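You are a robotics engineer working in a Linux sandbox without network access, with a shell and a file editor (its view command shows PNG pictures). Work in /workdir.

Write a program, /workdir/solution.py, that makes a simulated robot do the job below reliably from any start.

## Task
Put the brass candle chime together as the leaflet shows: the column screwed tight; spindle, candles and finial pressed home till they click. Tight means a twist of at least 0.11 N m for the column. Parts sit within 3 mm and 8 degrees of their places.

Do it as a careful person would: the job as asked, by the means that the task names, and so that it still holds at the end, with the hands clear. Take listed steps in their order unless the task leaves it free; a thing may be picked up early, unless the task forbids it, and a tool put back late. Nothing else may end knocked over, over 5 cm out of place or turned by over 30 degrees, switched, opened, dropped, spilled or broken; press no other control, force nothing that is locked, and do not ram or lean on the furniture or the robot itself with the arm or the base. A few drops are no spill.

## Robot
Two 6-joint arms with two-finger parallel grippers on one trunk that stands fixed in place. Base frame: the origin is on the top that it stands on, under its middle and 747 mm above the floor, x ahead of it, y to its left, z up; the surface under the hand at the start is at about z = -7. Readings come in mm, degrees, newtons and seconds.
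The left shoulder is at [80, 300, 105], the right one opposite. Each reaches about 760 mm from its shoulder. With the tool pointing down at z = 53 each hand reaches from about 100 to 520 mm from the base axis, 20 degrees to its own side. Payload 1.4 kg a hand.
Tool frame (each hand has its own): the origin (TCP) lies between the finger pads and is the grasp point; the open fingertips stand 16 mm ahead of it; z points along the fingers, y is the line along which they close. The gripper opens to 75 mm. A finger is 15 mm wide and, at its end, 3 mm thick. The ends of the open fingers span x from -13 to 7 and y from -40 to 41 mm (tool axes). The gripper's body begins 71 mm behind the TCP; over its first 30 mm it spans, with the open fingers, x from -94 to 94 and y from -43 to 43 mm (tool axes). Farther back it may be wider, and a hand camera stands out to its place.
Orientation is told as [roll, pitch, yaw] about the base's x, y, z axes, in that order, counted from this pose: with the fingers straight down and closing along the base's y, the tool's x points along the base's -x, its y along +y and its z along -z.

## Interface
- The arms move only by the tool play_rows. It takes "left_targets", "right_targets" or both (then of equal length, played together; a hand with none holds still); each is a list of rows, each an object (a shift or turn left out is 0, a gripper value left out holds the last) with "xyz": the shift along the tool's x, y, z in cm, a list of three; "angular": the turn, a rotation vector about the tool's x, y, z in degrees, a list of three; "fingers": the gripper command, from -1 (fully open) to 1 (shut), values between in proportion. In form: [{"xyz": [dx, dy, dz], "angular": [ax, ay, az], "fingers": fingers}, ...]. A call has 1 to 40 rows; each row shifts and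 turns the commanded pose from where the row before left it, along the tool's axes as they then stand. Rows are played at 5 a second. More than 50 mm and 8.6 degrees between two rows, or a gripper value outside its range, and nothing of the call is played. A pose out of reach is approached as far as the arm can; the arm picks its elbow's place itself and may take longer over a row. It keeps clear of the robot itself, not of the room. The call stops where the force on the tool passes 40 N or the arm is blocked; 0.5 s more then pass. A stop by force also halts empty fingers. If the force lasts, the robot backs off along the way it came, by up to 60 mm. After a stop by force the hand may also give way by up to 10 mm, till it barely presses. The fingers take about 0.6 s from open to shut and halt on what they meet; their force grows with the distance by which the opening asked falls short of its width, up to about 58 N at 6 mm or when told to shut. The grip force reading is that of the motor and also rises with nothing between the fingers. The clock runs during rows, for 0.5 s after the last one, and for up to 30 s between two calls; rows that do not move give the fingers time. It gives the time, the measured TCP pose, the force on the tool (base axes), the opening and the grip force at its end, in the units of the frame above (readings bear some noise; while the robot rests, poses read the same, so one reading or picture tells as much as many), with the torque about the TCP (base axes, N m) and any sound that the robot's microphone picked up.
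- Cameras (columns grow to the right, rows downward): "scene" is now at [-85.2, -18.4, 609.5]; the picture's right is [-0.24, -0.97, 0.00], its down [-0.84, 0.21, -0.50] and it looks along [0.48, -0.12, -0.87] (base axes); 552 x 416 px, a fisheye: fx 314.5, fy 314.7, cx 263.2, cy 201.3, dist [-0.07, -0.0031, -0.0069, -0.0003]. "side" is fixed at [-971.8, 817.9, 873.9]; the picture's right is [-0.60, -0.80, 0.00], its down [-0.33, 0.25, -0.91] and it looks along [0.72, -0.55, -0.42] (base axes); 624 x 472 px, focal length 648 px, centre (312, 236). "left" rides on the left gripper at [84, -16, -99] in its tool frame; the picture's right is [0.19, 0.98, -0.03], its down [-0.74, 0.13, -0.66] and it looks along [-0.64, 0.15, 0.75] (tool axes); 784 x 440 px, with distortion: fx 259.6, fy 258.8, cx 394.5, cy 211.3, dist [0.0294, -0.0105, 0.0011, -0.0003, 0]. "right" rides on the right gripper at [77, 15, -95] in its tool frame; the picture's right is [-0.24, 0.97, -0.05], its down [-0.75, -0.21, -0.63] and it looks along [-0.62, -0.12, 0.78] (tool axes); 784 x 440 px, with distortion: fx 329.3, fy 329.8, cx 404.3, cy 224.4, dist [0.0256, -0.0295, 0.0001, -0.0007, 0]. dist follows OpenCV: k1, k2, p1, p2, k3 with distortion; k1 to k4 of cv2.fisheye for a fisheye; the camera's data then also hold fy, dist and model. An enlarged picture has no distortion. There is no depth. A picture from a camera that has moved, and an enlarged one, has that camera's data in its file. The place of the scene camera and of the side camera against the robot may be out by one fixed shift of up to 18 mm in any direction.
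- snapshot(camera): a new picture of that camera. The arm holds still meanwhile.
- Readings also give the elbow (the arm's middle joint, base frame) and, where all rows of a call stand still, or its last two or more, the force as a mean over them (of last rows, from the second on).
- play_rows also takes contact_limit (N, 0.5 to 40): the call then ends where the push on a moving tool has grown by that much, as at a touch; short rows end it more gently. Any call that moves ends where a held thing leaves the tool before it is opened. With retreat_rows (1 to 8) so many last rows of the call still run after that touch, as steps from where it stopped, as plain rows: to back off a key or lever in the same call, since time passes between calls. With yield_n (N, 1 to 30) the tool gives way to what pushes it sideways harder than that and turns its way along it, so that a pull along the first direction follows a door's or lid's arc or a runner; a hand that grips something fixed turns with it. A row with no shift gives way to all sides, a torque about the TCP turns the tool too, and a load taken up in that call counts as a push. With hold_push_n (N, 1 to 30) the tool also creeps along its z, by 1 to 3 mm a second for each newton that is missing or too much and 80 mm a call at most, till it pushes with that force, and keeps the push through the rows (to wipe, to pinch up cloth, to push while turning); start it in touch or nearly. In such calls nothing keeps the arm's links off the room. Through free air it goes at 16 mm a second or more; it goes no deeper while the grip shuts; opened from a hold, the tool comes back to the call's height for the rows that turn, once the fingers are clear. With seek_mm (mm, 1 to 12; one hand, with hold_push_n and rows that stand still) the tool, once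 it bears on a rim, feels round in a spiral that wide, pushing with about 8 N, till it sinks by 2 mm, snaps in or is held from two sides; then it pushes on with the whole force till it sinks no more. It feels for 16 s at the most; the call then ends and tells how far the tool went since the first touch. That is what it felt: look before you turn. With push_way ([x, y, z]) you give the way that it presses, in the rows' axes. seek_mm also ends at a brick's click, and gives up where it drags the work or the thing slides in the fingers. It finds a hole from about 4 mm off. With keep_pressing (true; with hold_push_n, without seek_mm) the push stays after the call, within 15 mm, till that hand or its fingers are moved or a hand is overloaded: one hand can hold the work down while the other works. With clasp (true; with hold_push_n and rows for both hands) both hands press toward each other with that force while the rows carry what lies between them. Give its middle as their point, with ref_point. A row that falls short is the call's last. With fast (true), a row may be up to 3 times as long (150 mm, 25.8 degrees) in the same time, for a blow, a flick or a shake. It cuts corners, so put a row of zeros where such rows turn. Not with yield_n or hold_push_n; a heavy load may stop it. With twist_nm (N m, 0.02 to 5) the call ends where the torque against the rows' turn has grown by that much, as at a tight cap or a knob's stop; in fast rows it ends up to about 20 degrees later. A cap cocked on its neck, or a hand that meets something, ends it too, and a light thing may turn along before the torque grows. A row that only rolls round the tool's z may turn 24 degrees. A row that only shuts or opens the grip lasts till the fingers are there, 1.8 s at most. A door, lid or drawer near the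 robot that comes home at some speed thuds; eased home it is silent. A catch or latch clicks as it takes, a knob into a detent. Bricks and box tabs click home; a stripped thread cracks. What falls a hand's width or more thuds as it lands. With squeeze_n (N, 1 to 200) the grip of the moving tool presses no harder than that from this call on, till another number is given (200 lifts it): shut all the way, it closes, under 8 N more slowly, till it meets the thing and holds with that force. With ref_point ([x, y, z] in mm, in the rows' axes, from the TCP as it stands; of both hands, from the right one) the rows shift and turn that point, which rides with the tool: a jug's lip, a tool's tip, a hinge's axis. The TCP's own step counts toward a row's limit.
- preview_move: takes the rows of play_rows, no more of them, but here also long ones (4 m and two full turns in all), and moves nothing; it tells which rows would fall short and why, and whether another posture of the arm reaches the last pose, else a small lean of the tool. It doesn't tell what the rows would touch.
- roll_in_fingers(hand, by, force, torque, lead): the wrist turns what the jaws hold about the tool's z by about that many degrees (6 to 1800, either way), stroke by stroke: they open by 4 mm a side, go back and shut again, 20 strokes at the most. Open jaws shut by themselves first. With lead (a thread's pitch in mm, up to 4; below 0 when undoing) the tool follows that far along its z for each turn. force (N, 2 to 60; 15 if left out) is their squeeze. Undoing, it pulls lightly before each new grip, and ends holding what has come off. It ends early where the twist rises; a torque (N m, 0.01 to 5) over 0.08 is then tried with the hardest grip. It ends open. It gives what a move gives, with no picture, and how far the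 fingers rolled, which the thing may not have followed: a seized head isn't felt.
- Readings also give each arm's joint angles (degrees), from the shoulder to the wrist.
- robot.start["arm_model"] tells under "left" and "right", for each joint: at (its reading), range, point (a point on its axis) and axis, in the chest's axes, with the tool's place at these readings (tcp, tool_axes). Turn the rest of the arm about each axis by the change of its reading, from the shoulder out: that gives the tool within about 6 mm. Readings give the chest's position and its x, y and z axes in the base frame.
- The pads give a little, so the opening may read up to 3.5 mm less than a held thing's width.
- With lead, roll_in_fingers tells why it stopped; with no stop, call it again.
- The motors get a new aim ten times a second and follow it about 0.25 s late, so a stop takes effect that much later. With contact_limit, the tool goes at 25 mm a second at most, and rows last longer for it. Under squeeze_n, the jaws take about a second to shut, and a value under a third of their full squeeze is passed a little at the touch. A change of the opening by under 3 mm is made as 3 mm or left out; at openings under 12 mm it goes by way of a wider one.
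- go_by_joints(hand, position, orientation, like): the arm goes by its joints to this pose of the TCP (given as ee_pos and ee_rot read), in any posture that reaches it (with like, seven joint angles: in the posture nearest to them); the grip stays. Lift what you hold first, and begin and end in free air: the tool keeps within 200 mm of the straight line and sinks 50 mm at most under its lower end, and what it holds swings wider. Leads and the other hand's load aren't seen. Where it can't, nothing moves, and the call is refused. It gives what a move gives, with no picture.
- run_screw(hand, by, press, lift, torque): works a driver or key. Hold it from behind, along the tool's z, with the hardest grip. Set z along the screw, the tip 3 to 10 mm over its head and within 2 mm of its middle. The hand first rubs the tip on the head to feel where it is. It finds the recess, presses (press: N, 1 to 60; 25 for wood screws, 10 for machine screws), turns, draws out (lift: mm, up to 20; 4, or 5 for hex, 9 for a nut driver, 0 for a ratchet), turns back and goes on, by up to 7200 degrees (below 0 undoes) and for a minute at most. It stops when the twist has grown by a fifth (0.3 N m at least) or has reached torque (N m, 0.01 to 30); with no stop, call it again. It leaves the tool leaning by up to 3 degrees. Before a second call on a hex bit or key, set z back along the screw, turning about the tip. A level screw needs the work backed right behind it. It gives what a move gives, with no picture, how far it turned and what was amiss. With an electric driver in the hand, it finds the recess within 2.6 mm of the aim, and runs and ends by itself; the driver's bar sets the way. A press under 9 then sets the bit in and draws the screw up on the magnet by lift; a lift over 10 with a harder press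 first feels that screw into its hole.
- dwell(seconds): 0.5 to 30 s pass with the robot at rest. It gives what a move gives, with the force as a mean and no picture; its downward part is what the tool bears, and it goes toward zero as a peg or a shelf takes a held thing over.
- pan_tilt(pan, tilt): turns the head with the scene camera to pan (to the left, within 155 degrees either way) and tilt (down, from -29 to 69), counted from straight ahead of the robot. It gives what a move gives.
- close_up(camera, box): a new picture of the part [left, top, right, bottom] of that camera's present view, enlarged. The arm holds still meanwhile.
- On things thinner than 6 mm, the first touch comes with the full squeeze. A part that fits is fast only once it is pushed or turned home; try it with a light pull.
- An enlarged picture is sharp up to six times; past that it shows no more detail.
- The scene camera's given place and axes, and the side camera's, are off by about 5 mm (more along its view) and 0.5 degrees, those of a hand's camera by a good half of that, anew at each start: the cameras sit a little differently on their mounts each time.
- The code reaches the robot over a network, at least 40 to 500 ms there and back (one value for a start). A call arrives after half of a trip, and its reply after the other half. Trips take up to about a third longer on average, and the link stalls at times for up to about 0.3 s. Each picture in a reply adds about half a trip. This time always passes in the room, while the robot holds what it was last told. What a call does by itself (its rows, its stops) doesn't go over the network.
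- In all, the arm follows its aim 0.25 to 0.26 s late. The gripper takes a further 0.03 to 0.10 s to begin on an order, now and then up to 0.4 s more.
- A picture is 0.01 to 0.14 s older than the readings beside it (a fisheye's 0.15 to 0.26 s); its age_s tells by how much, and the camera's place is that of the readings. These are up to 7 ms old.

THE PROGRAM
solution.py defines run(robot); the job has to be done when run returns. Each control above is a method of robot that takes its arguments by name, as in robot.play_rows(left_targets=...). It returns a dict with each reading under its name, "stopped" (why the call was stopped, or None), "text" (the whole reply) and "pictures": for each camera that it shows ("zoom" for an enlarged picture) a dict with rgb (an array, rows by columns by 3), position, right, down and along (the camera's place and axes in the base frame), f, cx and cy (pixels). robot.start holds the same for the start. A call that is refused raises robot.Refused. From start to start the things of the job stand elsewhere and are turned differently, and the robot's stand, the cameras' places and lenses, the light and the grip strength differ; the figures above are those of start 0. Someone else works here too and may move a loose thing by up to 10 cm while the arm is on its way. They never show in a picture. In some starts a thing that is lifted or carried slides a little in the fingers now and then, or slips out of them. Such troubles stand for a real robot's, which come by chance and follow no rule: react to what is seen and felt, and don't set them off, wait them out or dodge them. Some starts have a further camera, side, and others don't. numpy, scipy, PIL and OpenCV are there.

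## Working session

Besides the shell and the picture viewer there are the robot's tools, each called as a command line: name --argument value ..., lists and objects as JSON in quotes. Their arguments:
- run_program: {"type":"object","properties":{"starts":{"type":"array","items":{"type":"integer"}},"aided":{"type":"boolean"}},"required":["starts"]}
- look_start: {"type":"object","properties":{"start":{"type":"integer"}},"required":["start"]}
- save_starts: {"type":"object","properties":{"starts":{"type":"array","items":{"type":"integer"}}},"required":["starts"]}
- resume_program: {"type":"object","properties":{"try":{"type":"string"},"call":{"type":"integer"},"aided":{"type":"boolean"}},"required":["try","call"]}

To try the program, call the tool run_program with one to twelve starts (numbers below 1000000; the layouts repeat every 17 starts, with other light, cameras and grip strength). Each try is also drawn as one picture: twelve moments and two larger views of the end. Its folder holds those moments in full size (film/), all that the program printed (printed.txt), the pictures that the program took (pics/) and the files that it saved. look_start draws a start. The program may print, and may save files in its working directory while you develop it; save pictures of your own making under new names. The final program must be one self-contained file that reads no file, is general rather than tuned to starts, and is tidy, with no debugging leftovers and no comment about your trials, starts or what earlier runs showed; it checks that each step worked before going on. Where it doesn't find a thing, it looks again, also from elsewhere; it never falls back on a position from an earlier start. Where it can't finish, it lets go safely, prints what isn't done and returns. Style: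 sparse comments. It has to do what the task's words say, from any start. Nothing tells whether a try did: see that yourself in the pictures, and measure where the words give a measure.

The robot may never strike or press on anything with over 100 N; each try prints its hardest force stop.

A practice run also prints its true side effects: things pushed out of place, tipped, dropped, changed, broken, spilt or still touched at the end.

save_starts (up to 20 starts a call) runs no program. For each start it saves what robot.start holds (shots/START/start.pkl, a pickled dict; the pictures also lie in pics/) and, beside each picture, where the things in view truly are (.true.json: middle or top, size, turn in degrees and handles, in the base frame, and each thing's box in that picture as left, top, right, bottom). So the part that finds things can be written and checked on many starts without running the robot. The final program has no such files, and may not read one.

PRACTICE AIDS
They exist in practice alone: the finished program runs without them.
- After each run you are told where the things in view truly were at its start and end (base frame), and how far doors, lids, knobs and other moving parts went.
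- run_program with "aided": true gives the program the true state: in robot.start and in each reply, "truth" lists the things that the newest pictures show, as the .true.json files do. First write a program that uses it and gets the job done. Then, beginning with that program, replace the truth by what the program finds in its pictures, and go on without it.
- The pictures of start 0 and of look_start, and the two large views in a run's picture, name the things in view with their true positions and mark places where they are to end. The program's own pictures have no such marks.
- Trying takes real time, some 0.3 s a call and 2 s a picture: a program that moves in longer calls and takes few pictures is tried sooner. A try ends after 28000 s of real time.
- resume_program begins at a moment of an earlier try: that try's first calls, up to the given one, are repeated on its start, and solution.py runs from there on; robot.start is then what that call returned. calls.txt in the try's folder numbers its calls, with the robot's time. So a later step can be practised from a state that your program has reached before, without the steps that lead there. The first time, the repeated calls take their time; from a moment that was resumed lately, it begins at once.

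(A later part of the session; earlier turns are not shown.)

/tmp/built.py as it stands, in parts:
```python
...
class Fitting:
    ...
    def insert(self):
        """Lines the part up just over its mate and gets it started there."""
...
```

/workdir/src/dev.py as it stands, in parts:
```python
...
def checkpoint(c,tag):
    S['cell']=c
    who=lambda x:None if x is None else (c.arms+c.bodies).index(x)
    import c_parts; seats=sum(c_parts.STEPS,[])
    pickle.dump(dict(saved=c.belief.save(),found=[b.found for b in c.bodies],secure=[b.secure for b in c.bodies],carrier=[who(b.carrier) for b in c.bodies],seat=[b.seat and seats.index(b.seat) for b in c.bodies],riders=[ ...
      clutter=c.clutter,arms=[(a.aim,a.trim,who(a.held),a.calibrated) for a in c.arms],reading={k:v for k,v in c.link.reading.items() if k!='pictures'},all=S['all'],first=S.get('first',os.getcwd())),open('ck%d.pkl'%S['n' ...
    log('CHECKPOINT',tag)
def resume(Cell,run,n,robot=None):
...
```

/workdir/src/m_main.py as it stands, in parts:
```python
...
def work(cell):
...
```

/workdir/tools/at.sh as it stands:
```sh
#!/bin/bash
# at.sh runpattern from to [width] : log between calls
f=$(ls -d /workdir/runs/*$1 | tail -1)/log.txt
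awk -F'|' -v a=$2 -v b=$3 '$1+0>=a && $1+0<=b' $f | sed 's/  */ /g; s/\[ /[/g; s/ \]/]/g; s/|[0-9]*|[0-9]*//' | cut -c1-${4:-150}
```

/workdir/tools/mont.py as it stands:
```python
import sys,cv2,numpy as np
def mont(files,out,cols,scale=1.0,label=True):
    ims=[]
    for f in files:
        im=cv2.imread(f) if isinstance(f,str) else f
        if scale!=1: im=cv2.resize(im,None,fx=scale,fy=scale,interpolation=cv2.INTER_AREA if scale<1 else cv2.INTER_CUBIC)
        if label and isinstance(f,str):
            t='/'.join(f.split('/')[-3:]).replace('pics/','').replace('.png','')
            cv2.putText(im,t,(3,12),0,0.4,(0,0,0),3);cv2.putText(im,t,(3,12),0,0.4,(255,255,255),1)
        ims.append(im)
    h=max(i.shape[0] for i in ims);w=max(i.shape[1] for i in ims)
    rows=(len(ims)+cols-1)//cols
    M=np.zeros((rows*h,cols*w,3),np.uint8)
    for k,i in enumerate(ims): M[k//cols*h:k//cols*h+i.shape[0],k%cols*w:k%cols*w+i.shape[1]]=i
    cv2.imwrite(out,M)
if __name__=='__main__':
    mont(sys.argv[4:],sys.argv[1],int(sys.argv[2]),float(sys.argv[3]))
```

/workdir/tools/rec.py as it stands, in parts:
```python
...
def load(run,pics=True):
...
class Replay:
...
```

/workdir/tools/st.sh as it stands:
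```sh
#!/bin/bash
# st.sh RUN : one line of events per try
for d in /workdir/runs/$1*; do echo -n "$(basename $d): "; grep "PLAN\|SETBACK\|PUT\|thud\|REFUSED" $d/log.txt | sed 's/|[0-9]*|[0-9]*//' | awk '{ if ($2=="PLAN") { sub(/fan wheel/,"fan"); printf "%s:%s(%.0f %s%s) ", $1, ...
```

```bash
cd /workdir; cp v/fallback_041.py solution.py; sort -k2 -n /tmp/mem.txt | tail -1; tools/st.sh 044
```

```text
bash: line 517: setsid: command not found
044_start36: 58:col(5 r-46) 241:spi(5 r-24) 293:bel(1 l-12) 334:bel(2 l-24) 378:can(2 l0) 423:can(2 l12) 471:can(2 l0) 524:can(3 r36) 574:car(2 r-36) 617:fan(1 r24) [633  fan wheel was not seen in right hand] [653  right arm stopped in row 7 (right hand): held thing lef] [704  not found: fan wheel] [752  not found: fan wheel] [795  not found: fan wheel] [843  not found: fan wheel] [889  not found: fan wheel] [948  not found: fan wheel] [996  not found: fan wheel] [1044  not found: fan wheel] [1090  not found: fan wheel] [1136  not found: fan wheel] [1183  not found: fan wheel] [1226  not found: fan wheel] [1272  not found: fan wheel] [1318  not found: fan wheel] 1320|2720|179
044_start39: 59:col(8 r-46) 242:spi(5 r-12) 289:bel(1 l-12) 334:bel(2 r36) 383:can(2 l12) 436:can(2 l0) 495:can(3 l-12) 545:can(3 l-24) 594:car(4 r-36) 639:fan(2 r36) 685:fin(10 r54) [689  there is too little room round finial] 695:fin(14 r72) 736|1714|62
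044_start41: 65:col(10 r-36) 250:spi(5 r-12) 298:bel(1 r0) 343:bel(1 r12) 387:can(2 l0) 431:can(1 r12) 474:can(2 l-12) 520:can(2 r-12) 568:car(1 r24) 611:fan(1 r24) 655:fin(10 r62) 694|1656|71
044_start43: 61:col(14 r-90) 73:PUT-column 91:col(4 r-46) 276:spi(5 r-24) 330:bel(2 r36) 381:bel(1 r12) 427:can(1 r12) 481:can(1 r0) 535:can(1 r12) 592:can(2 r12) 637:car(2 r24) [649  right arm stopped in row 7 (right hand): held thing lef] 659:car(3 r24) 702:fan(1 r24) 748:fin(10 r62) 790|1751|90
044_start44: [51  right camera could not be tied to base] 84:col(9 r72) [136  base is not where it was] 280:spi(5 r-24) 341:bel(1 r-12) 402:bel(1 l0) 452:can(1 l0) 504:can(2 l12) 557:can(2 l12) 605:can(3 l12) 649:car(4 r-36) 695:fan(1 r24) 753:fin(19 r-82) 766:PUT-finial 783:fin(7 r-46) 827|2047|92
044_start46: 63:col(11 r-72) [74  right arm stopped in row 7 (right hand): held thing left] 82:col(14 r-62) [86  there is too little room round column] 91:col(15 r-72) [124  right arm stopped in row 8 (right hand): held thing lef] 276:spi(5 r-24) 329:bel(2 l36) 376:bel(2 r36) 420:can(2 l-12) 466:can(4 r46) 512:can(3 r24) 563:can(3 r24) 624:car(17 r-72) 636:PUT-carousel [639  carousel was not seen in right hand] [646  carousel was not seen in right hand] [652  carousel was not seen in right hand] 658:PUT-carousel 676:car(12 r90) 717:fan(1 r24) 760:fin(9 r62) 802|1923|146
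044_start47: 80:col(8 l-62) [84  column is not where it was] 111:col(16 l-72) 320:spi(5 r-24) 367:bel(1 l-12) 422:bel(3 l-36) 469:can(2 l12) 521:can(2 l0) 575:can(2 l-12) 624:can(3 l-24) 682:car(2 r36) 726:fan(2 r36) 780:fin(12 r82) 825|2090|77
044_start49: 58:col(7 r62) 72:THUD [72  right arm stopped in row 23 (right hand): held thing lef] [126  not found: column] 150:col(20 r-100) [155  column is not where it was] [204  not found: column] [252  not found: column] [299  not found: column] [354  not found: column] [399  not found: column] [449  not found: column] [494  not found: column] [548  not found: column] [593  not found: column] [643  not found: column] [698  not found: column] 698|1782|210
```

```bash
cd /workdir; tools/at.sh 044_start36 617 662 170 | cut -c1-170 | grep -v "r/cand\|r/parto\|r/bell\|l/cand" | head -70; ls runs/044_start36/film
```

```text
617 CHECKPOINT next fan wheel
617 PLAN fan wheel 1.22 right 24 16 16 0.58 off [-0.6 0.3 0.5] tilt 0/0
620 sight #417 r/fan e:0.94(260,1.00) [0.5 0.4 0.6] [2.3 1.8 2.] 0.00
622 settle [-0.1 -1.55 -0.] [0.28 -0.17 0.17 -0.11 -0.03 0.32]
623 sight #419 r/fan e:0.88(259,1.00) [-0.2 -1. -0.6] [1.3 1.2 1.1] 0.00
626 sight #420 r/fan e:0.82(243,0.93) [0.1 0.8 -0.1] [1.2 1.2 1.] 0.00
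626 grasp miss [-0.19 0.7 -0.17]
627 closed 14.40 16 [0.7 -0.6 1.4]
629 sight #421 r/fan e:0.84(231,0.89) [-0.1 0. 0.2] [2.4 0.9 2.4] 0.00
629 in hand [-0.17 -0.08 0.08 0.18 0.14 -0.04] 14.40
632 sight #423 r/fan e:0.29(234,0.90) [-2.1 -0.3 -1.3] [1.6 1.5 2.1] 0.00
632 sight #424 r/fan e:0.28(236,0.91) [-0.4 -0.2 -1.9] [1.6 1.5 2.1] 0.00
633 sight #425 r/fan e:0.46(241,0.93) [-3.2 -1. -1.2] [5.4 5. 7.3] 0.00
633 sight #426 r/fan e:0.46(235,0.90) [-0.3 -0.7 -1.7] [5.4 5. 7.3] 0.00
633 SETBACK the fan wheel was not seen in the right hand
638 sight #427 s/base:0.49(113,0.43) [0.8 -0. -1.7] [0.7 0.7 0.7] 0.05
638 CHECKPOINT next fan wheel
639 sight #432 r/fan e:0.51(241,0.93) [0.9 2.3 -1.6] [1.5 7.5 7.6] 0.00
639 sight #433 r/fan e:0.55(234,0.90) [0.3 1.2 -1.3] [1.5 7.5 7.6] 0.00
641 sight #434 r/base:0.82(59,0.10) [-1.1 -1.2 1.3] [2.7 2.6 2.1] 0.00
642 sight #436 r/fan e:0.40(246,0.95) [0.2 -0.8 -4.6] [1. 2. 2.1] 0.00
642 sight #437 r/fan e:0.67(245,0.94) [0.6 1. -5.5] [1. 2. 2.1] 0.05
645 sight #438 r/base:0.95(57,0.12) [0.8 -0.5 0.2] [1.4 1.4 1.1] 0.00
646 sight #439 l/base:0.87(166,0.33) [0.6 1. -0.9] [1.7 2.6 2.2] 0.00
649 sight #440 l/colu:0.82(110,0.35) [0.6 -0.6 -0.6] [0.8 0.9 0.9] 0.00
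649 sight #441 r/spin:0.87(34,0.18)
649 sight #442 l/spin:0.84(66,0.34) [-0.1 -0.4 0.9] [0.7 0.7 0.7] 0.00
649 sight #443 r/carol:0.79(134,0.39)
649 sight #444 l/carol:0.67(254,0.78) [0.4 -0.2 -0.5] [0.7 0.7 0.7] 0.00
649 sight #445 r/fan e:0.85(249,0.96)
649 sight #446 s/fan e:0.83(191,0.73)
649 sight #447 l/fan e:0.80(196,0.97) [0.7 0.3 -0.2] [0.8 0.8 0.8] 0.00
649 measured 3 [-1.11 2.05 213.47] true r2 h212 y4 t1
650 settle [-0.63 -2.02 -2.5] [0.1 -0.05 -0.38 -0.29 0.07 0.23]
651 settle [0.65 -0.58 0.74] [0.13 -0.11 -0.17 -0.44 0.19 0.25]
652 settle [-0.74 0.33 0.8] [0.11 -0.01 -0.22 -0.38 0.13 0.12]
653 >> play_rows stopped in row 7 (right hand): the held thing left the tool; the commanded pose is now the measured one [stopped in row 7 (right hand): the held thing le
653 SETBACK the right arm stopped in row 7 (right hand): the held thing left the tool; the commanded pose is now the measured one
661 sight #448 s/base:0.49(117,0.45) [0.6 0.1 -1.4] [0.7 0.7 0.7] 0.00
662 sight #453 s/fan e:0.06(255,0.98) [1.1 0.4 1.6] [0.8 0.8 1.7] 0.00
662 sight #454 s/fan e:0.10(253,0.97) [1.4 -0.4 -0.] [0.8 0.8 1.7] 0.00
662 sight #455 s/fan e:0.08(257,0.99) [-2.8 -5. -5.3] [0.8 0.8 1.7] 1.00
662 sweep fan wheel [320. -10. 7.52]
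00_0s.png
01_52s.png
02_126s.png
03_247s.png
04_377s.png
05_577s.png
06_837s.png
07_1041s.png
08_1288s.png
09_1676s.png
10_2067s.png
11_2526s.png
```

```bash
cd /workdir; tools/at.sh 044_start49 66 160 170 | grep -i "colu\|setb\|sweep\|>>" | cut -c1-170 | head -70
```

```text
68 sight #70 r/colu:0.74(260,1.00) [-0.5 0.3 0.1] [1.3 1.1 0.9] 0.00
71 sight #71 r/colu:0.74(239,0.92) [-0. -0.2 0.1] [2.5 0.9 2.5] 0.00
72 >> play_rows stopped in row 23 (right hand): the held thing left the tool; the commanded pose is now the measured one [heard: thud stopped in row 23 (right hand): the 
72 SETBACK the right arm stopped in row 23 (right hand): the held thing left the tool; the commanded pose is now the measured one
80 sight #86 s/colu:0.16(235,0.90) [-0.3 0.4 -2.4] [0.8 0.8 1.7] 0.00
80 sight #87 s/colu:0.16(234,0.90) [-0.6 -0. -4.1] [0.8 0.8 1.7] 0.02
80 sight #88 s/colu:0.15(229,0.88) [1.1 -1.5 -7.4] [0.8 0.8 1.7] 0.71
80 candidate column 0.34 [416.59 705.62 17.17]
81 sweep column [410. 20. 9.68]
85 sight #99 l/colu:0.16(252,0.97) [-1.1 1. -0.2] [0.8 0.8 1.7] 0.00
85 sight #100 l/colu:0.18(260,1.00) [-0.9 1.1 1.3] [0.8 0.8 1.7] 0.00
85 sight #101 l/colu:0.17(234,0.90) [-3.4 -0.3 -4.4] [0.8 0.8 1.7] 0.76
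85 sweep column [140. 440. 9.68]
87 candidate column 0.42 [468.66 639.79 12.45]
88 candidate column 0.34 [355.48 760.88 12.78]
89 identify #104 l/colu:0.47(138,0.65) 0.45 0.40 0.58 off [-1.8 603.1 -37.5] tilt 114/22
89 candidate column 0.33 [358.25 702.75 17.35]
90 sweep column [140. 170. 9.68]
93 sweep column [140. -490. 9.68]
95 sweep column [410. -280. 9.68]
97 sweep column [140. -250. 9.68]
100 sweep column [410. 260. 9.68]
103 sight #127 l/colu:0.22(223,0.86) [2.4 -0.5 1.5] [0.8 0.8 1.7] 0.21
103 sight #128 l/colu:0.26(215,0.83) [3. -2.4 0.5] [0.8 0.8 1.7] 0.71
103 sight #129 l/colu:0.34(203,0.78) [2.7 -2.4 2.5] [0.8 0.8 1.7] 0.68
103 candidate column 0.36 [329.47 9.84 14.68]
104 candidate column 0.34 [349.26 -2.26 8.63]
105 sweep column [140. 530. 9.68]
108 sweep column [140. -70. 9.68]
112 sight #140 r/colu:0.23(203,0.78) [0.4 -0.5 -1.9] [0.8 0.8 1.7] 0.00
112 sight #141 r/colu:0.19(228,0.88) [0.8 0.6 5.6] [0.8 0.8 1.7] 0.32
112 sight #142 r/colu:0.20(229,0.88) [1.1 3.6 6.1] [0.8 0.8 1.7] 1.00
113 sweep column [140. 230. 9.68]
116 sweep column [140. -340. 9.68]
118 sweep column [320. -160. 9.68]
122 sweep column [500. 260. 9.68]
124 sweep column [50. 380. 9.68]
126 SETBACK not found: column
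132 sight #182 s/colu:0.12(237,0.91) [-0.2 1.3 -2.] [0.8 0.8 1.7] 0.00
132 sight #183 s/colu:0.13(233,0.90) [-1. 1.6 -4.6] [0.8 0.8 1.7] 0.36
132 sight #184 s/colu:0.05(225,0.87) [-5.6 4.4 -11.4] [0.8 0.8 1.7] 1.00
132 sweep column [410. 20. 9.76]
135 sight #192 l/colu:0.25(236,0.91) [-0.1 0.6 -1.7] [0.8 0.8 1.7] 0.00
135 sight #193 l/colu:0.22(232,0.89) [-0.8 2.2 -4.6] [0.8 0.8 1.7] 0.47
135 sight #194 l/colu:0.22(171,0.63) [-0. 8.3 -17.2] [0.8 0.8 1.7] 1.00
135 sweep column [140. 440. 9.76]
138 sweep column [140. -310. 9.76]
142 sweep column [410. 260. 9.76]
145 sight #208 l/colu:0.33(204,0.69) [3.2 0.9 2.] [0.8 0.8 1.7] 0.57
145 sight #209 l/colu:0.31(205,0.69) [2.9 1.2 2.9] [0.8 0.8 1.7] 0.54
145 sight #210 l/colu:0.33(203,0.69) [3. -1.8 0.2] [0.8 0.8 1.7] 0.59
145 candidate column 0.39 [353.61 -28.17 11.93]
146 sweep column [50. 80. 9.76]
149 sight #215 l/colu:0.12(199,0.77) [0.1 0.7 -1.4] [0.8 0.8 1.7] 0.00
149 sight #216 l/colu:0.11(195,0.75) [0.2 0.5 -2.8] [0.8 0.8 1.7] 0.00
149 sight #217 l/colu:0.18(243,0.93) [4.4 -6.4 3.2] [0.8 0.8 1.7] 1.00
149 candidate column 0.69 [302.18 104.89 44.62]
150 identify #218 l/colu:0.84(70,1.00) 0.55 0.81 0.57 off [-48.1 39.6 -6.2] tilt 174/22
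150 CHECKPOINT next column
150 PLAN column 19.79 right -100 24 16 5.96 off [-48.1 39.6 -6.2] tilt 174/22
154 sight #219 r/colu:0.22(231,0.89) [0.1 -3.6 -3.] [2.3 1.8 3.6] 0.00
154 sight #220 r/colu:0.17(243,0.93) [-1.9 -10. -2.6] [2.3 1.8 3.6] 1.00
155 identify #221 r/colu:0.45(183,0.93) 0.47 0.34 0.84 off [14.5 582.1 -45.9] tilt 92/22
155 sight #222 r/colu:0.22(231,0.89) [-0.1 -4.3 -3.1] [2.3 1.8 3.6] 0.00
155 SETBACK the column is not where it was
160 candidate column 0.35 [415.75 702.15 18.75]
```

```bash
cd /workdir; python3 tools/mont.py /tmp/m.png 3 0.55 runs/044_start49/dbg/{0087,0100,0128,0141,0209,0218}.jpg runs/044_start36/dbg/{0425,0447,0453}.jpg $(ls runs/044_start36/pics/*.png | awk -F/ '{n=$NF+0} n>=705&&n<=730' | head -6)
```

```text
(no output)
```

View /tmp/m.png

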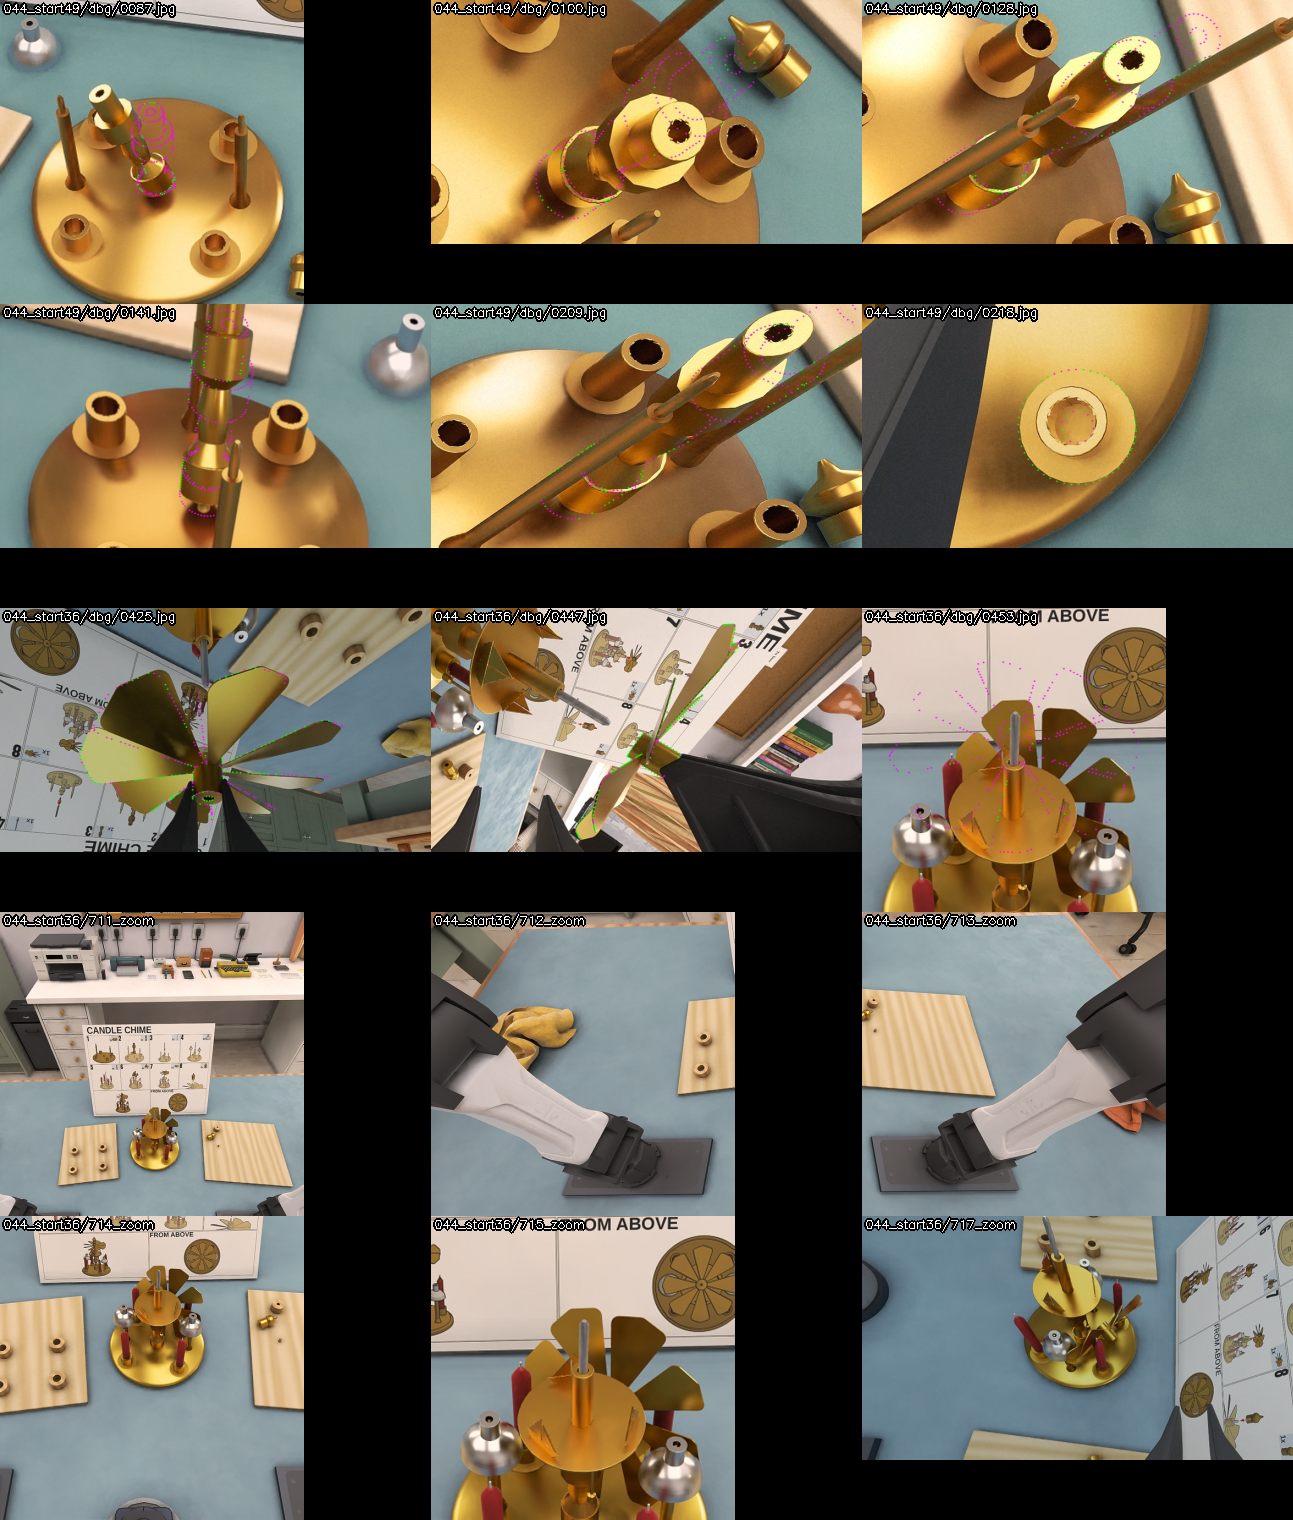

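```bash
cd /workdir; python3 tools/mont.py /tmp/m.png 2 0.9 runs/044_start36/dbg/{0421,0425,0433,0437,0445}.jpg runs/044_start49/dbg/0071.jpg; cat tools/rec.py | head -40; cat > exp/slips.py <<'EOF'
import pickle,glob,sys,numpy as np
np.set_printoptions(precision=1,suppress=True,linewidth=200)
for d in sorted(sum([glob.glob('/workdir/runs/%s*'%r) for r in sys.argv[1:]],[])):
    f=open(d+'/replies.pkl','rb'); R=[]
    while True:
        try: R.append(pickle.load(f))
        except Exception: break
    for i,(n,name,k,r) in enumerate(R):
        if 'left the tool' in str(r.get('stopped')):
            side='left' if 'left_targets' in k else 'right'
            print(d[-11:],side,r['stopped'][:18])
            j=i
            while not (R[j][1]=='play_rows' and R[j][2].get(side+'_targets',[{}])[0].get('fingers')==1): j-=1
            for n,name,k,r in R[j:i+1]:
                if side+'_targets' in k: print('    ',n,len(k[side+'_targets']),r['time_s'],r[side+'_ee_pos'],r[side+'_ee_rot'],r[side+'_grip_width'],r[side+'_finger_force'])
EOF
python3 exp/slips.py 034 038 039 044
```

```text
"""load a recorded run"""
import pickle,glob,cv2,json,os,sys
def load(run,pics=True):
    f=open(run+'/replies.pkl','rb');L=[]
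    while True:
        try: L.append(pickle.load(f))
        except Exception: break
    if not pics: return L
    files=sorted(glob.glob(run+'/pics/*.png'),key=lambda s:(int(os.path.basename(s).split('_')[0]),s))
    for n,name,k,r in L:
        for c,p in r.get('pictures',{}).items():
            m=[x for x in files if x.endswith('_'+c+'.png')]
            if m: p['file']=m[0]; files.remove(m[0])
    return L
def full(r):
    r=dict(r)
    if 'pictures' in r: r['pictures']={c:dict(p,rgb=cv2.imread(p['file'])[...,::-1] if 'file' in p else __import__('numpy').zeros(p['rgb'],'uint8')) for c,p in r['pictures'].items()}
    return r
class End(BaseException): pass
class Replay:
    class Refused(Exception): pass
    def __init__(s,run,pics=True): s.L=load(run,pics); s.start=full(s.L[0][3]); s.i=0
    def __getattr__(s,name):
        if name.startswith('_'): raise AttributeError(name)
        def f(**k):
            s.i+=1
            if 'dev' in sys.modules: sys.modules['dev'].S['n']=s.i
            if s.i>=len(s.L) or s.L[s.i][1]!=name: raise End(f'diverged at {s.i}: {name}')
            r=s.L[s.i][3]
            if 'refused' in r: raise s.Refused(r['refused'])
            return full(r)
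        return f
034_start21 right stopped in row 5 (
     364 2 556.3 [387.2, -22.9, 40.9] [-3.2, 11.7, -79.6] 10.1 57.1
     365 7 558.3 [386.7, -22.8, 73.8] [-3.4, 11.6, -79.6] 9.9 57.2
     367 14 562.0 [270.4, -198.9, 171.3] [4.6, 12.3, -82.6] 9.9 56.6
     370 6 563.7 [268.2, -199.7, 140.8] [-2.6, 12.3, -84.1] 0.0 39.8
/038_start4 right stopped in row 6 (
     746 2 1231.3 [184.0, -338.2, 32.1] [-1.5, 31.4, -14.9] 17.3 57.1
     747 7 1233.3 [183.5, -337.9, 62.9] [-1.5, 31.3, -14.8] 17.3 56.8
     749 24 1237.0 [270.4, -291.3, 110.2] [-2.1, 5.1, -14.6] 0.0 40.7
/038_start6 right stopped in row 5 (
     98 2 207.9 [130.3, 35.7, 13.5] [6.9, -41.6, 67.3] 13.5 52.6
     99 7 209.5 [133.0, 48.4, 50.5] [7.7, -44.7, 66.8] 0.0 39.2
044_start36 right stopped in row 7 (
     627 2 1069.3 [337.8, -381.9, 31.0] [0.1, -25.1, -5.3] 14.4 56.2
     628 7 1071.3 [335.8, -380.3, 60.5] [0.3, -24.3, -5.5] 14.4 56.1
     630 19 1075.9 [307.9, -26.2, 270.5] [1.7, -32.6, 44.8] 14.0 55.7
     634 26 1082.4 [120.1, -629.1, 251.0] [-0.8, -30.6, -76.8] 14.0 55.8
     640 26 1089.3 [310.2, -26.8, 272.3] [-4.3, -33.3, 72.8] 14.0 56.0
     643 6 1091.5 [310.1, -25.0, 244.9] [-0.4, -27.1, 73.9] 14.0 55.7
     650 13 1104.5 [310.9, -24.7, 227.8] [0.6, -26.2, 74.5] 14.0 55.7
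     651 12 1107.5 [312.2, -23.3, 231.1] [0.2, -26.8, 74.5] 14.0 56.2
     652 12 1110.4 [310.8, -22.4, 231.2] [0.5, -27.1, 74.3] 14.0 55.4
     653 12 1112.7 [313.4, -22.9, 232.6] [0.0, -27.3, 74.7] 0.0 43.6
044_start43 right stopped in row 7 (
     648 2 1085.1 [135.8, -434.2, 65.8] [3.0, -26.3, 2.9] 10.9 56.3
     649 7 1086.8 [135.6, -433.4, 99.4] [3.1, -26.4, 2.8] 0.0 43.6
044_start46 right stopped in row 7 (
     73 2 170.2 [169.5, -173.7, 19.9] [-9.6, -18.6, 22.8] 13.4 59.2
     74 7 171.9 [172.7, -171.4, 54.1] [-9.2, -19.4, 22.7] 0.0 42.5
044_start46 right stopped in row 8 (
     101 2 220.1 [171.6, -178.4, 17.4] [-5.7, -17.5, 19.7] 13.7 58.7
     102 7 222.1 [172.4, -179.3, 50.9] [-6.0, -17.3, 19.5] 13.4 58.7
     104 35 230.1 [382.1, -107.7, 206.9] [-14.4, 72.1, 134.2] 13.4 58.8
     107 7 232.5 [381.4, -103.6, 127.9] [-14.4, 72.1, 134.3] 13.4 58.8
     115 13 246.3 [380.9, -103.2, 112.3] [-13.8, 72.4, 135.1] 13.4 59.2
     116 12 249.3 [380.1, -103.4, 110.1] [-13.6, 72.0, 135.5] 13.4 59.0
     119 12 252.7 [381.4, -105.7, 111.8] [-15.1, 71.7, 133.8] 13.4 58.8
     120 12 255.7 [380.1, -104.8, 110.2] [-13.6, 71.9, 135.2] 13.4 59.0
     121 12 258.7 [381.4, -104.0, 111.4] [-13.8, 71.9, 135.3] 13.4 59.0
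     124 12 261.1 [380.7, -104.2, 120.2] [-17.8, 73.4, 130.9] 0.0 45.5
044_start49 right stopped in row 23 
     69 2 184.7 [128.8, -8.4, 25.6] [3.9, 29.3, -2.1] 24.0 53.8
     70 7 187.1 [128.2, -9.5, 57.9] [3.7, 30.3, -2.4] 24.0 54.2
     72 23 193.5 [343.4, 47.0, 203.4] [-5.9, -65.6, 81.2] 0.0 31.5
```

View /tmp/m.png

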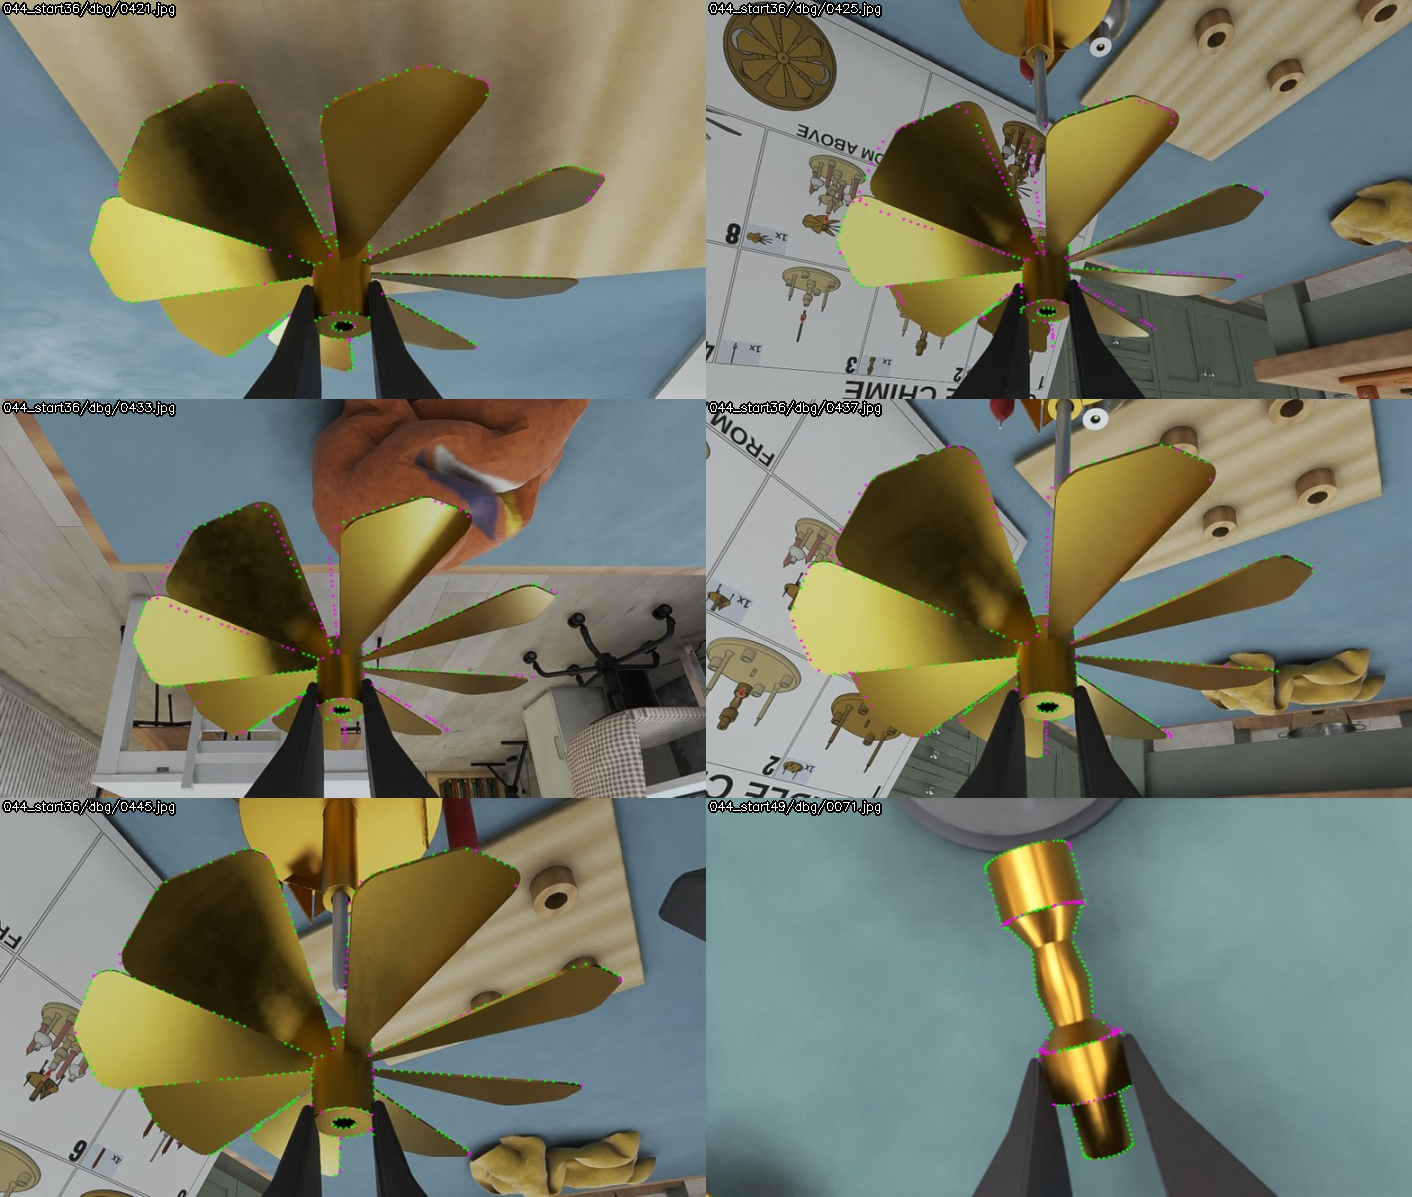

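```bash
cd /workdir; python3 - <<'EOF'
import sys; sys.path.insert(0,'tools'); import rec
for run,name in (('044_start49','column'),('044_start36','fan wheel')):
    L=rec.load('runs/'+run,False)
    for n,nm,k,r in L[::-1]:
        t=[t for t in r.get('truth',[]) if t['name']==name]
        if t: print(t[0]); break
EOF
for d in runs/034* runs/038* runs/039* runs/044*; do awk -v d=$(basename $d) '/ closed /{h=1} / opened |SETBACK.*left the tool|THUD/{h=0} h && / sight /{ s=$0; gsub(/[][]/," ",s); n=split(s,a," "); if (n>=11 && a[4]!~/base|parto|cando|leaf/ && a[8]+a[9]+a[10]>1 && (a[5]^2+a[6]^2+a[7]^2)>12 && a[4]~/^[lr]/) print d,a[1],a[3],a[4],a[5],a[6],a[7],"|",a[8],a[9],a[10]}' $d/log.txt; done | sed 's/|[0-9]*|[0-9]*//' | head -70
```

```text
{'name': 'column', 'centre': [350.0, 66.0, 56.0], 'size': [25.0, 25.0, 85.0], 'yaw': -89.0, 'tilt': 22, 'foot_top_z': [11.0, 101.0]}
{'name': 'fan wheel', 'centre': [355.0, -43.0, 62.0], 'size': [130.0, 130.0, 24.0], 'yaw': 138.0, 'tilt': 114, 'foot_top_z': [-4.0, 128.0]}
038_start16 100 #91 l/fini:0.30(180,1.00) -3.1 2.5 3.9 | 1.1 0.9 1.7
038_start16 101 #92 l/fini:0.89(180,1.00) -7.4 2.3 6.8 | 1.1 0.9 1.7
038_start16 358 #212 r/spin:0.87(151,0.87) -1. -1.3 -5.1 | 0.9 2.5 2.5
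038_start4 304 #239 r/spin:0.71(158,0.90) 1.8 3.1 1.2 | 0.9 2.4 2.5
038_start4 498 #420 r/cand:0.91(127,0.77) -1.3 -3.1 2.4 | 1. 2.4 2.5
039_start11 779 #552 l/carol:0.45(248,0.95) 1.2 1.4 -4.5 | 0.9 0.8 0.9
039_start11 779 #554 l/carol:0.78(249,0.96) -0.2 0. -6.1 | 0.9 0.8 0.9
039_start9 444 #392 r/spin:0.86(155,0.88) 4.2 -1.3 -0.1 | 2.4 1. 2.5
044_start43 497 #345 r/cand:0.89(139,0.84) -0.6 2.2 2.7 | 0.9 2.1 2.2
044_start46 103 #106 r/colu:0.86(97,0.37) 3.7 0.5 0.2 | 2.3 1.2 2.5
044_start46 433 #319 l/cand:0.90(115,0.69) 0.1 1.5 -3.2 | 1.2 2.3 2.5
044_start46 645 #480 r/carol:0.22(249,0.96) -1.2 -3.2 -4.8 | 1.5 7.5 7.6
044_start46 645 #481 r/carol:0.44(249,0.96) -1.3 -2.8 -4.8 | 1.5 7.5 7.6
044_start46 646 #482 r/carol:0.23(248,0.95) -1.2 -3.2 -5. | 2. 10.1 10.3
044_start46 646 #483 r/carol:0.24(248,0.95) -1.2 -3.3 -4.7 | 2. 10.1 10.3
044_start46 651 #490 r/carol:0.21(247,0.95) -1.1 -2.9 -4.6 | 2. 10.3 10.5
044_start46 651 #491 r/carol:0.19(247,0.95) -1.1 -3.8 -5.5 | 2. 10.3 10.5
044_start46 652 #492 r/carol:0.31(248,0.95) -1.2 -3.2 -4.4 | 2.4 12.4 12.6
044_start46 652 #493 r/carol:0.33(247,0.95) -1.2 -3.3 -5.5 | 2.4 12.4 12.6
044_start46 657 #500 r/carol:0.19(249,0.96) -1. -3.2 -5. | 2.4 12.6 12.8
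044_start46 657 #501 r/carol:0.19(246,0.95) -1.2 -3. -5.2 | 2.4 12.6 12.8
044_start46 658 #502 r/carol:0.46(250,0.96) -1.2 -3.5 -5.2 | 2.8 14.3 14.6
044_start46 658 #503 r/carol:0.68(251,0.97) -1.3 -3.9 -4.6 | 2.8 14.3 14.6
```

```bash
cd /workdir; tools/at.sh 044_start46 91 136 170 | grep -i "colu\|setb\|sweep\|>>\|measured\|settle\|lower\|in hand\|grasp" | cut -c1-150 | head -70; python3 tools/mont.py /tmp/m.png 3 0.55 $(grep "colu" runs/044_start46/log.txt | awk -F'[| ]+' '$1>=99 && $1<=133 && $4=="sight" {printf "runs/044_start46/dbg/%04d.jpg\n", substr($5,2)}' | head -15)
```

```text
91 CHECKPOINT next column
91 PLAN column 15.10 right -72 15 16 9.23 off [0.5 -1. -0.] tilt 88/88
94 sight #100 r/colu:0.89(260,1.00) [0.2 0.6 -1.2] [1.8 2.3 1.7] 0.00
96 settle [0.19 0.27 0.57] [0.06 0.13 0.06 -0.02 -0.09 0.15]
97 sight #104 r/colu:0.84(260,1.00) [0.6 -0.2 -0.1] [1.1 1.3 1.1] 0.00
100 sight #105 r/colu:0.86(260,1.00) [0.1 -0.4 0.4] [1.1 1.2 1.] 0.00
100 grasp miss [0.41 -0.7 0.55]
103 sight #106 r/colu:0.86(97,0.37) [3.7 0.5 0.2] [2.3 1.2 2.5] 0.00
103 in hand [-4.68 -0.86 0.35 0.04 -1.45 0.5] 13.40
106 sight #109 r/colu:0.86(97,0.37) [0.1 -0.1 -0.3] [1.9 1.3 2.2] 0.00
114 sight #114 r/colu:0.80(95,0.37)
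114 sight #115 l/colu:0.54(76,0.29) [-0.4 0. 0.5] [0.8 0.8 0.9] 0.00
114 measured 2 [0.36 -0.75 48.88] true r1 h49 y126 t0
115 settle [0.56 0.61 1.24] [0.02 -0.17 0.31 -0.24 0.38 0.01]
116 settle [-0.28 0.37 -0.97] [-0.03 -0.2 0.17 0.05 0.35 0.19]
118 sight #118 r/colu:0.81(98,0.38)
118 sight #119 l/colu:0.83(88,0.34) [-0.2 -0. 0.4] [0.8 0.8 0.8] 0.00
118 measured 2 [0.7 1.71 30.55] true r2 h30 y127 t0
119 settle [0.42 -1.26 0.47] [0.15 0.21 -0.32 1. 0.27 0.73]
120 settle [-0.81 -0.39 -1.02] [0.09 0.1 -0.37 0.79 0.31 0.44]
121 settle [0.44 0.39 0.06] [0.1 0.2 -0.54 1.28 0.31 0.91]
123 sight #122 r/colu:0.79(98,0.38)
123 sight #123 l/colu:0.74(90,0.35) [-0.2 0. 0.2] [0.8 0.8 0.8] 0.00
123 measured 2 [0.86 0.66 31.63] true r1 h31 y127 t0
124 >> play_rows stopped in row 8 (right hand): the held thing left the tool; the commanded pose is now the measured one [stopped in row 8 (right hand
124 SETBACK the right arm stopped in row 8 (right hand): the held thing left the tool; the commanded pose is now the measured one
135 sight #137 s/colu:0.78(260,1.00) [1.2 0.2 2.5] [0.8 0.8 1.7] 0.00
```

View /tmp/m.png

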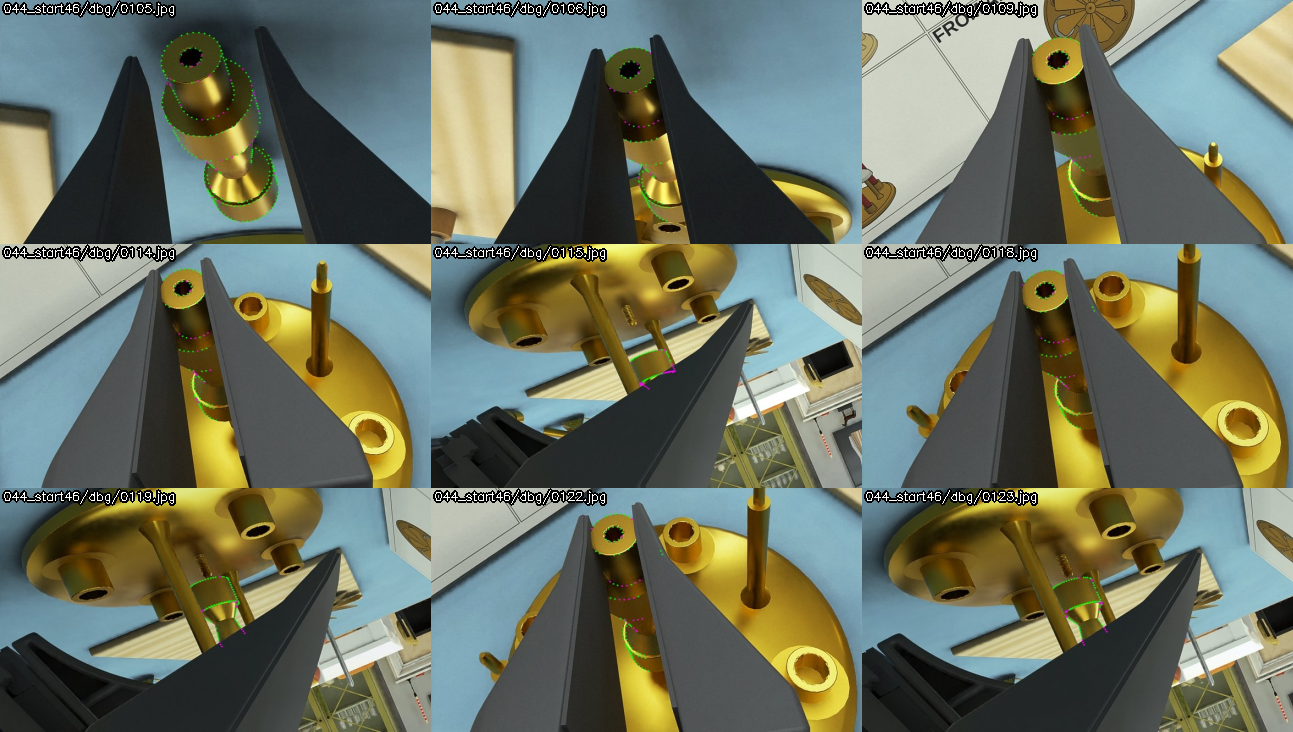

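```bash
cd /workdir; cat > tools/mkck.py <<'EOF'
"""mkck.py RUN CK : replay from checkpoint CK, writing checkpoints at setbacks (code must be unchanged)"""
import sys,os; sys.path[:0]=['/workdir/src','/workdir/tools']
import m_main,dev,rec
run,n,last=sys.argv[1],int(sys.argv[2]),int(sys.argv[3]); os.makedirs('/tmp/o',exist_ok=True); dev.S['out']='/tmp/o'
c=dev.resume(m_main.Cell,run,n); R=rec.Replay('/workdir/runs/'+run); R.i=n; c.link.robot=R; os.chdir('/workdir/runs/'+run)
def sb(e):
    dev.checkpoint(c,'setback'); print(dev.S['n'])
    if dev.S['n']>=last: raise SystemExit
dev.setback=sb
c.survey0=c.survey; first=[1]
c.survey=lambda *a: first.pop() if first else c.survey0(*a)
m_main.work(c)
EOF
python3 tools/mkck.py 044_start49 58 72; python3 tools/mkck.py 044_start36 638 653; ls runs/044_start49/ck* runs/044_start36/ck6*
```

```text
Setback: the right arm stopped in row 23 (right hand): the held thing left the tool; the commanded pose is now the measured one
72
runs/044_start36/ck617.pkl
runs/044_start36/ck638.pkl
runs/044_start49/ck150.pkl
runs/044_start49/ck58.pkl
runs/044_start49/ck72.pklTraceback (most recent call last):
  File "/workdir/tools/mkck.py", line 12, in <module>
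    m_main.work(c)
    ~~~~~~~~~~~^^^
  File "/workdir/src/m_main.py", line 150, in work
    tries, fine = tries + 1, attempt(cell, advance) if fine else attempt(cell, recover, advance)
                             ~~~~~~~^^^^^^^^^^^^^^^
  File "/workdir/src/m_main.py", line 132, in attempt
    step(cell)
    ~~~~^^^^^^
  File "/workdir/src/m_main.py", line 96, in advance
    return use_load(cell, arm or grasp.arm)
  File "/workdir/src/m_main.py", line 24, in use_load
    fitting.approach()
    ~~~~~~~~~~~~~~~~^^
  File "/workdir/src/l_fit.py", line 80, in approach
    look_at_load(cell, arm)
    ~~~~~~~~~~~~^^^^^^^^^^^
  File "/workdir/src/k_work.py", line 20, in look_at_load
    if gripping(arm) and cell.sight(body, cell.look(arm.camera, body), least=0.5, widest=3):
                                          ~~~~~~~~~^^^^^^^^^^^^^^^^^^
  File "/workdir/src/i_cell.py", line 135, in look
    return self.link.view(camera, points, 6 + 2 * math.sqrt(self.doubt(body, camera).diagonal()[:3].max()))
           ~~~~~~~~~~~~~~^^^^^^^^^^^^^^^^^^^^^^^^^^^^^^^^^^^^^^^^^^^^^^^^^^^^^^^^^^^^^^^^^^^^^^^^^^^^^^^^^^
  File "/workdir/src/f_arm.py", line 316, in view
    return self.enlarge(camera, np.clip([middle - half, middle + half], 0, camera.lens.size - 1).ravel())
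           ~~~~~~~~~~~~^^^^^^^^^^^^^^^^^^^^^^^^^^^^^^^^^^^^^^^^^^^^^^^^^^^^^^^^^^^^^^^^^^^^^^^^^^^^^^^^^^
  File "/workdir/src/f_arm.py", line 303, in enlarge
    picture = self.call('close_up', camera=camera.name, box=[float(c) for c in corners])['pictures']['zoom']
              ~~~~~~~~~^^^^^^^^^^^^^^^^^^^^^^^^^^^^^^^^^^^^^^^^^^^^^^^^^^^^^^^^^^^^^^^^^
  File "/workdir/src/f_arm.py", line 292, in call
    reply = getattr(self.robot, name)(**arguments)
  File "/workdir/tools/rec.py", line 28, in f
    if s.i>=len(s.L) or s.L[s.i][1]!=name: raise End(f'diverged at {s.i}: {name}')
                                           ^^^^^^^^^^^^^^^^^^^^^^^^^^^^^^^^^^^^^^^
rec.End: diverged at 643: close_up
```

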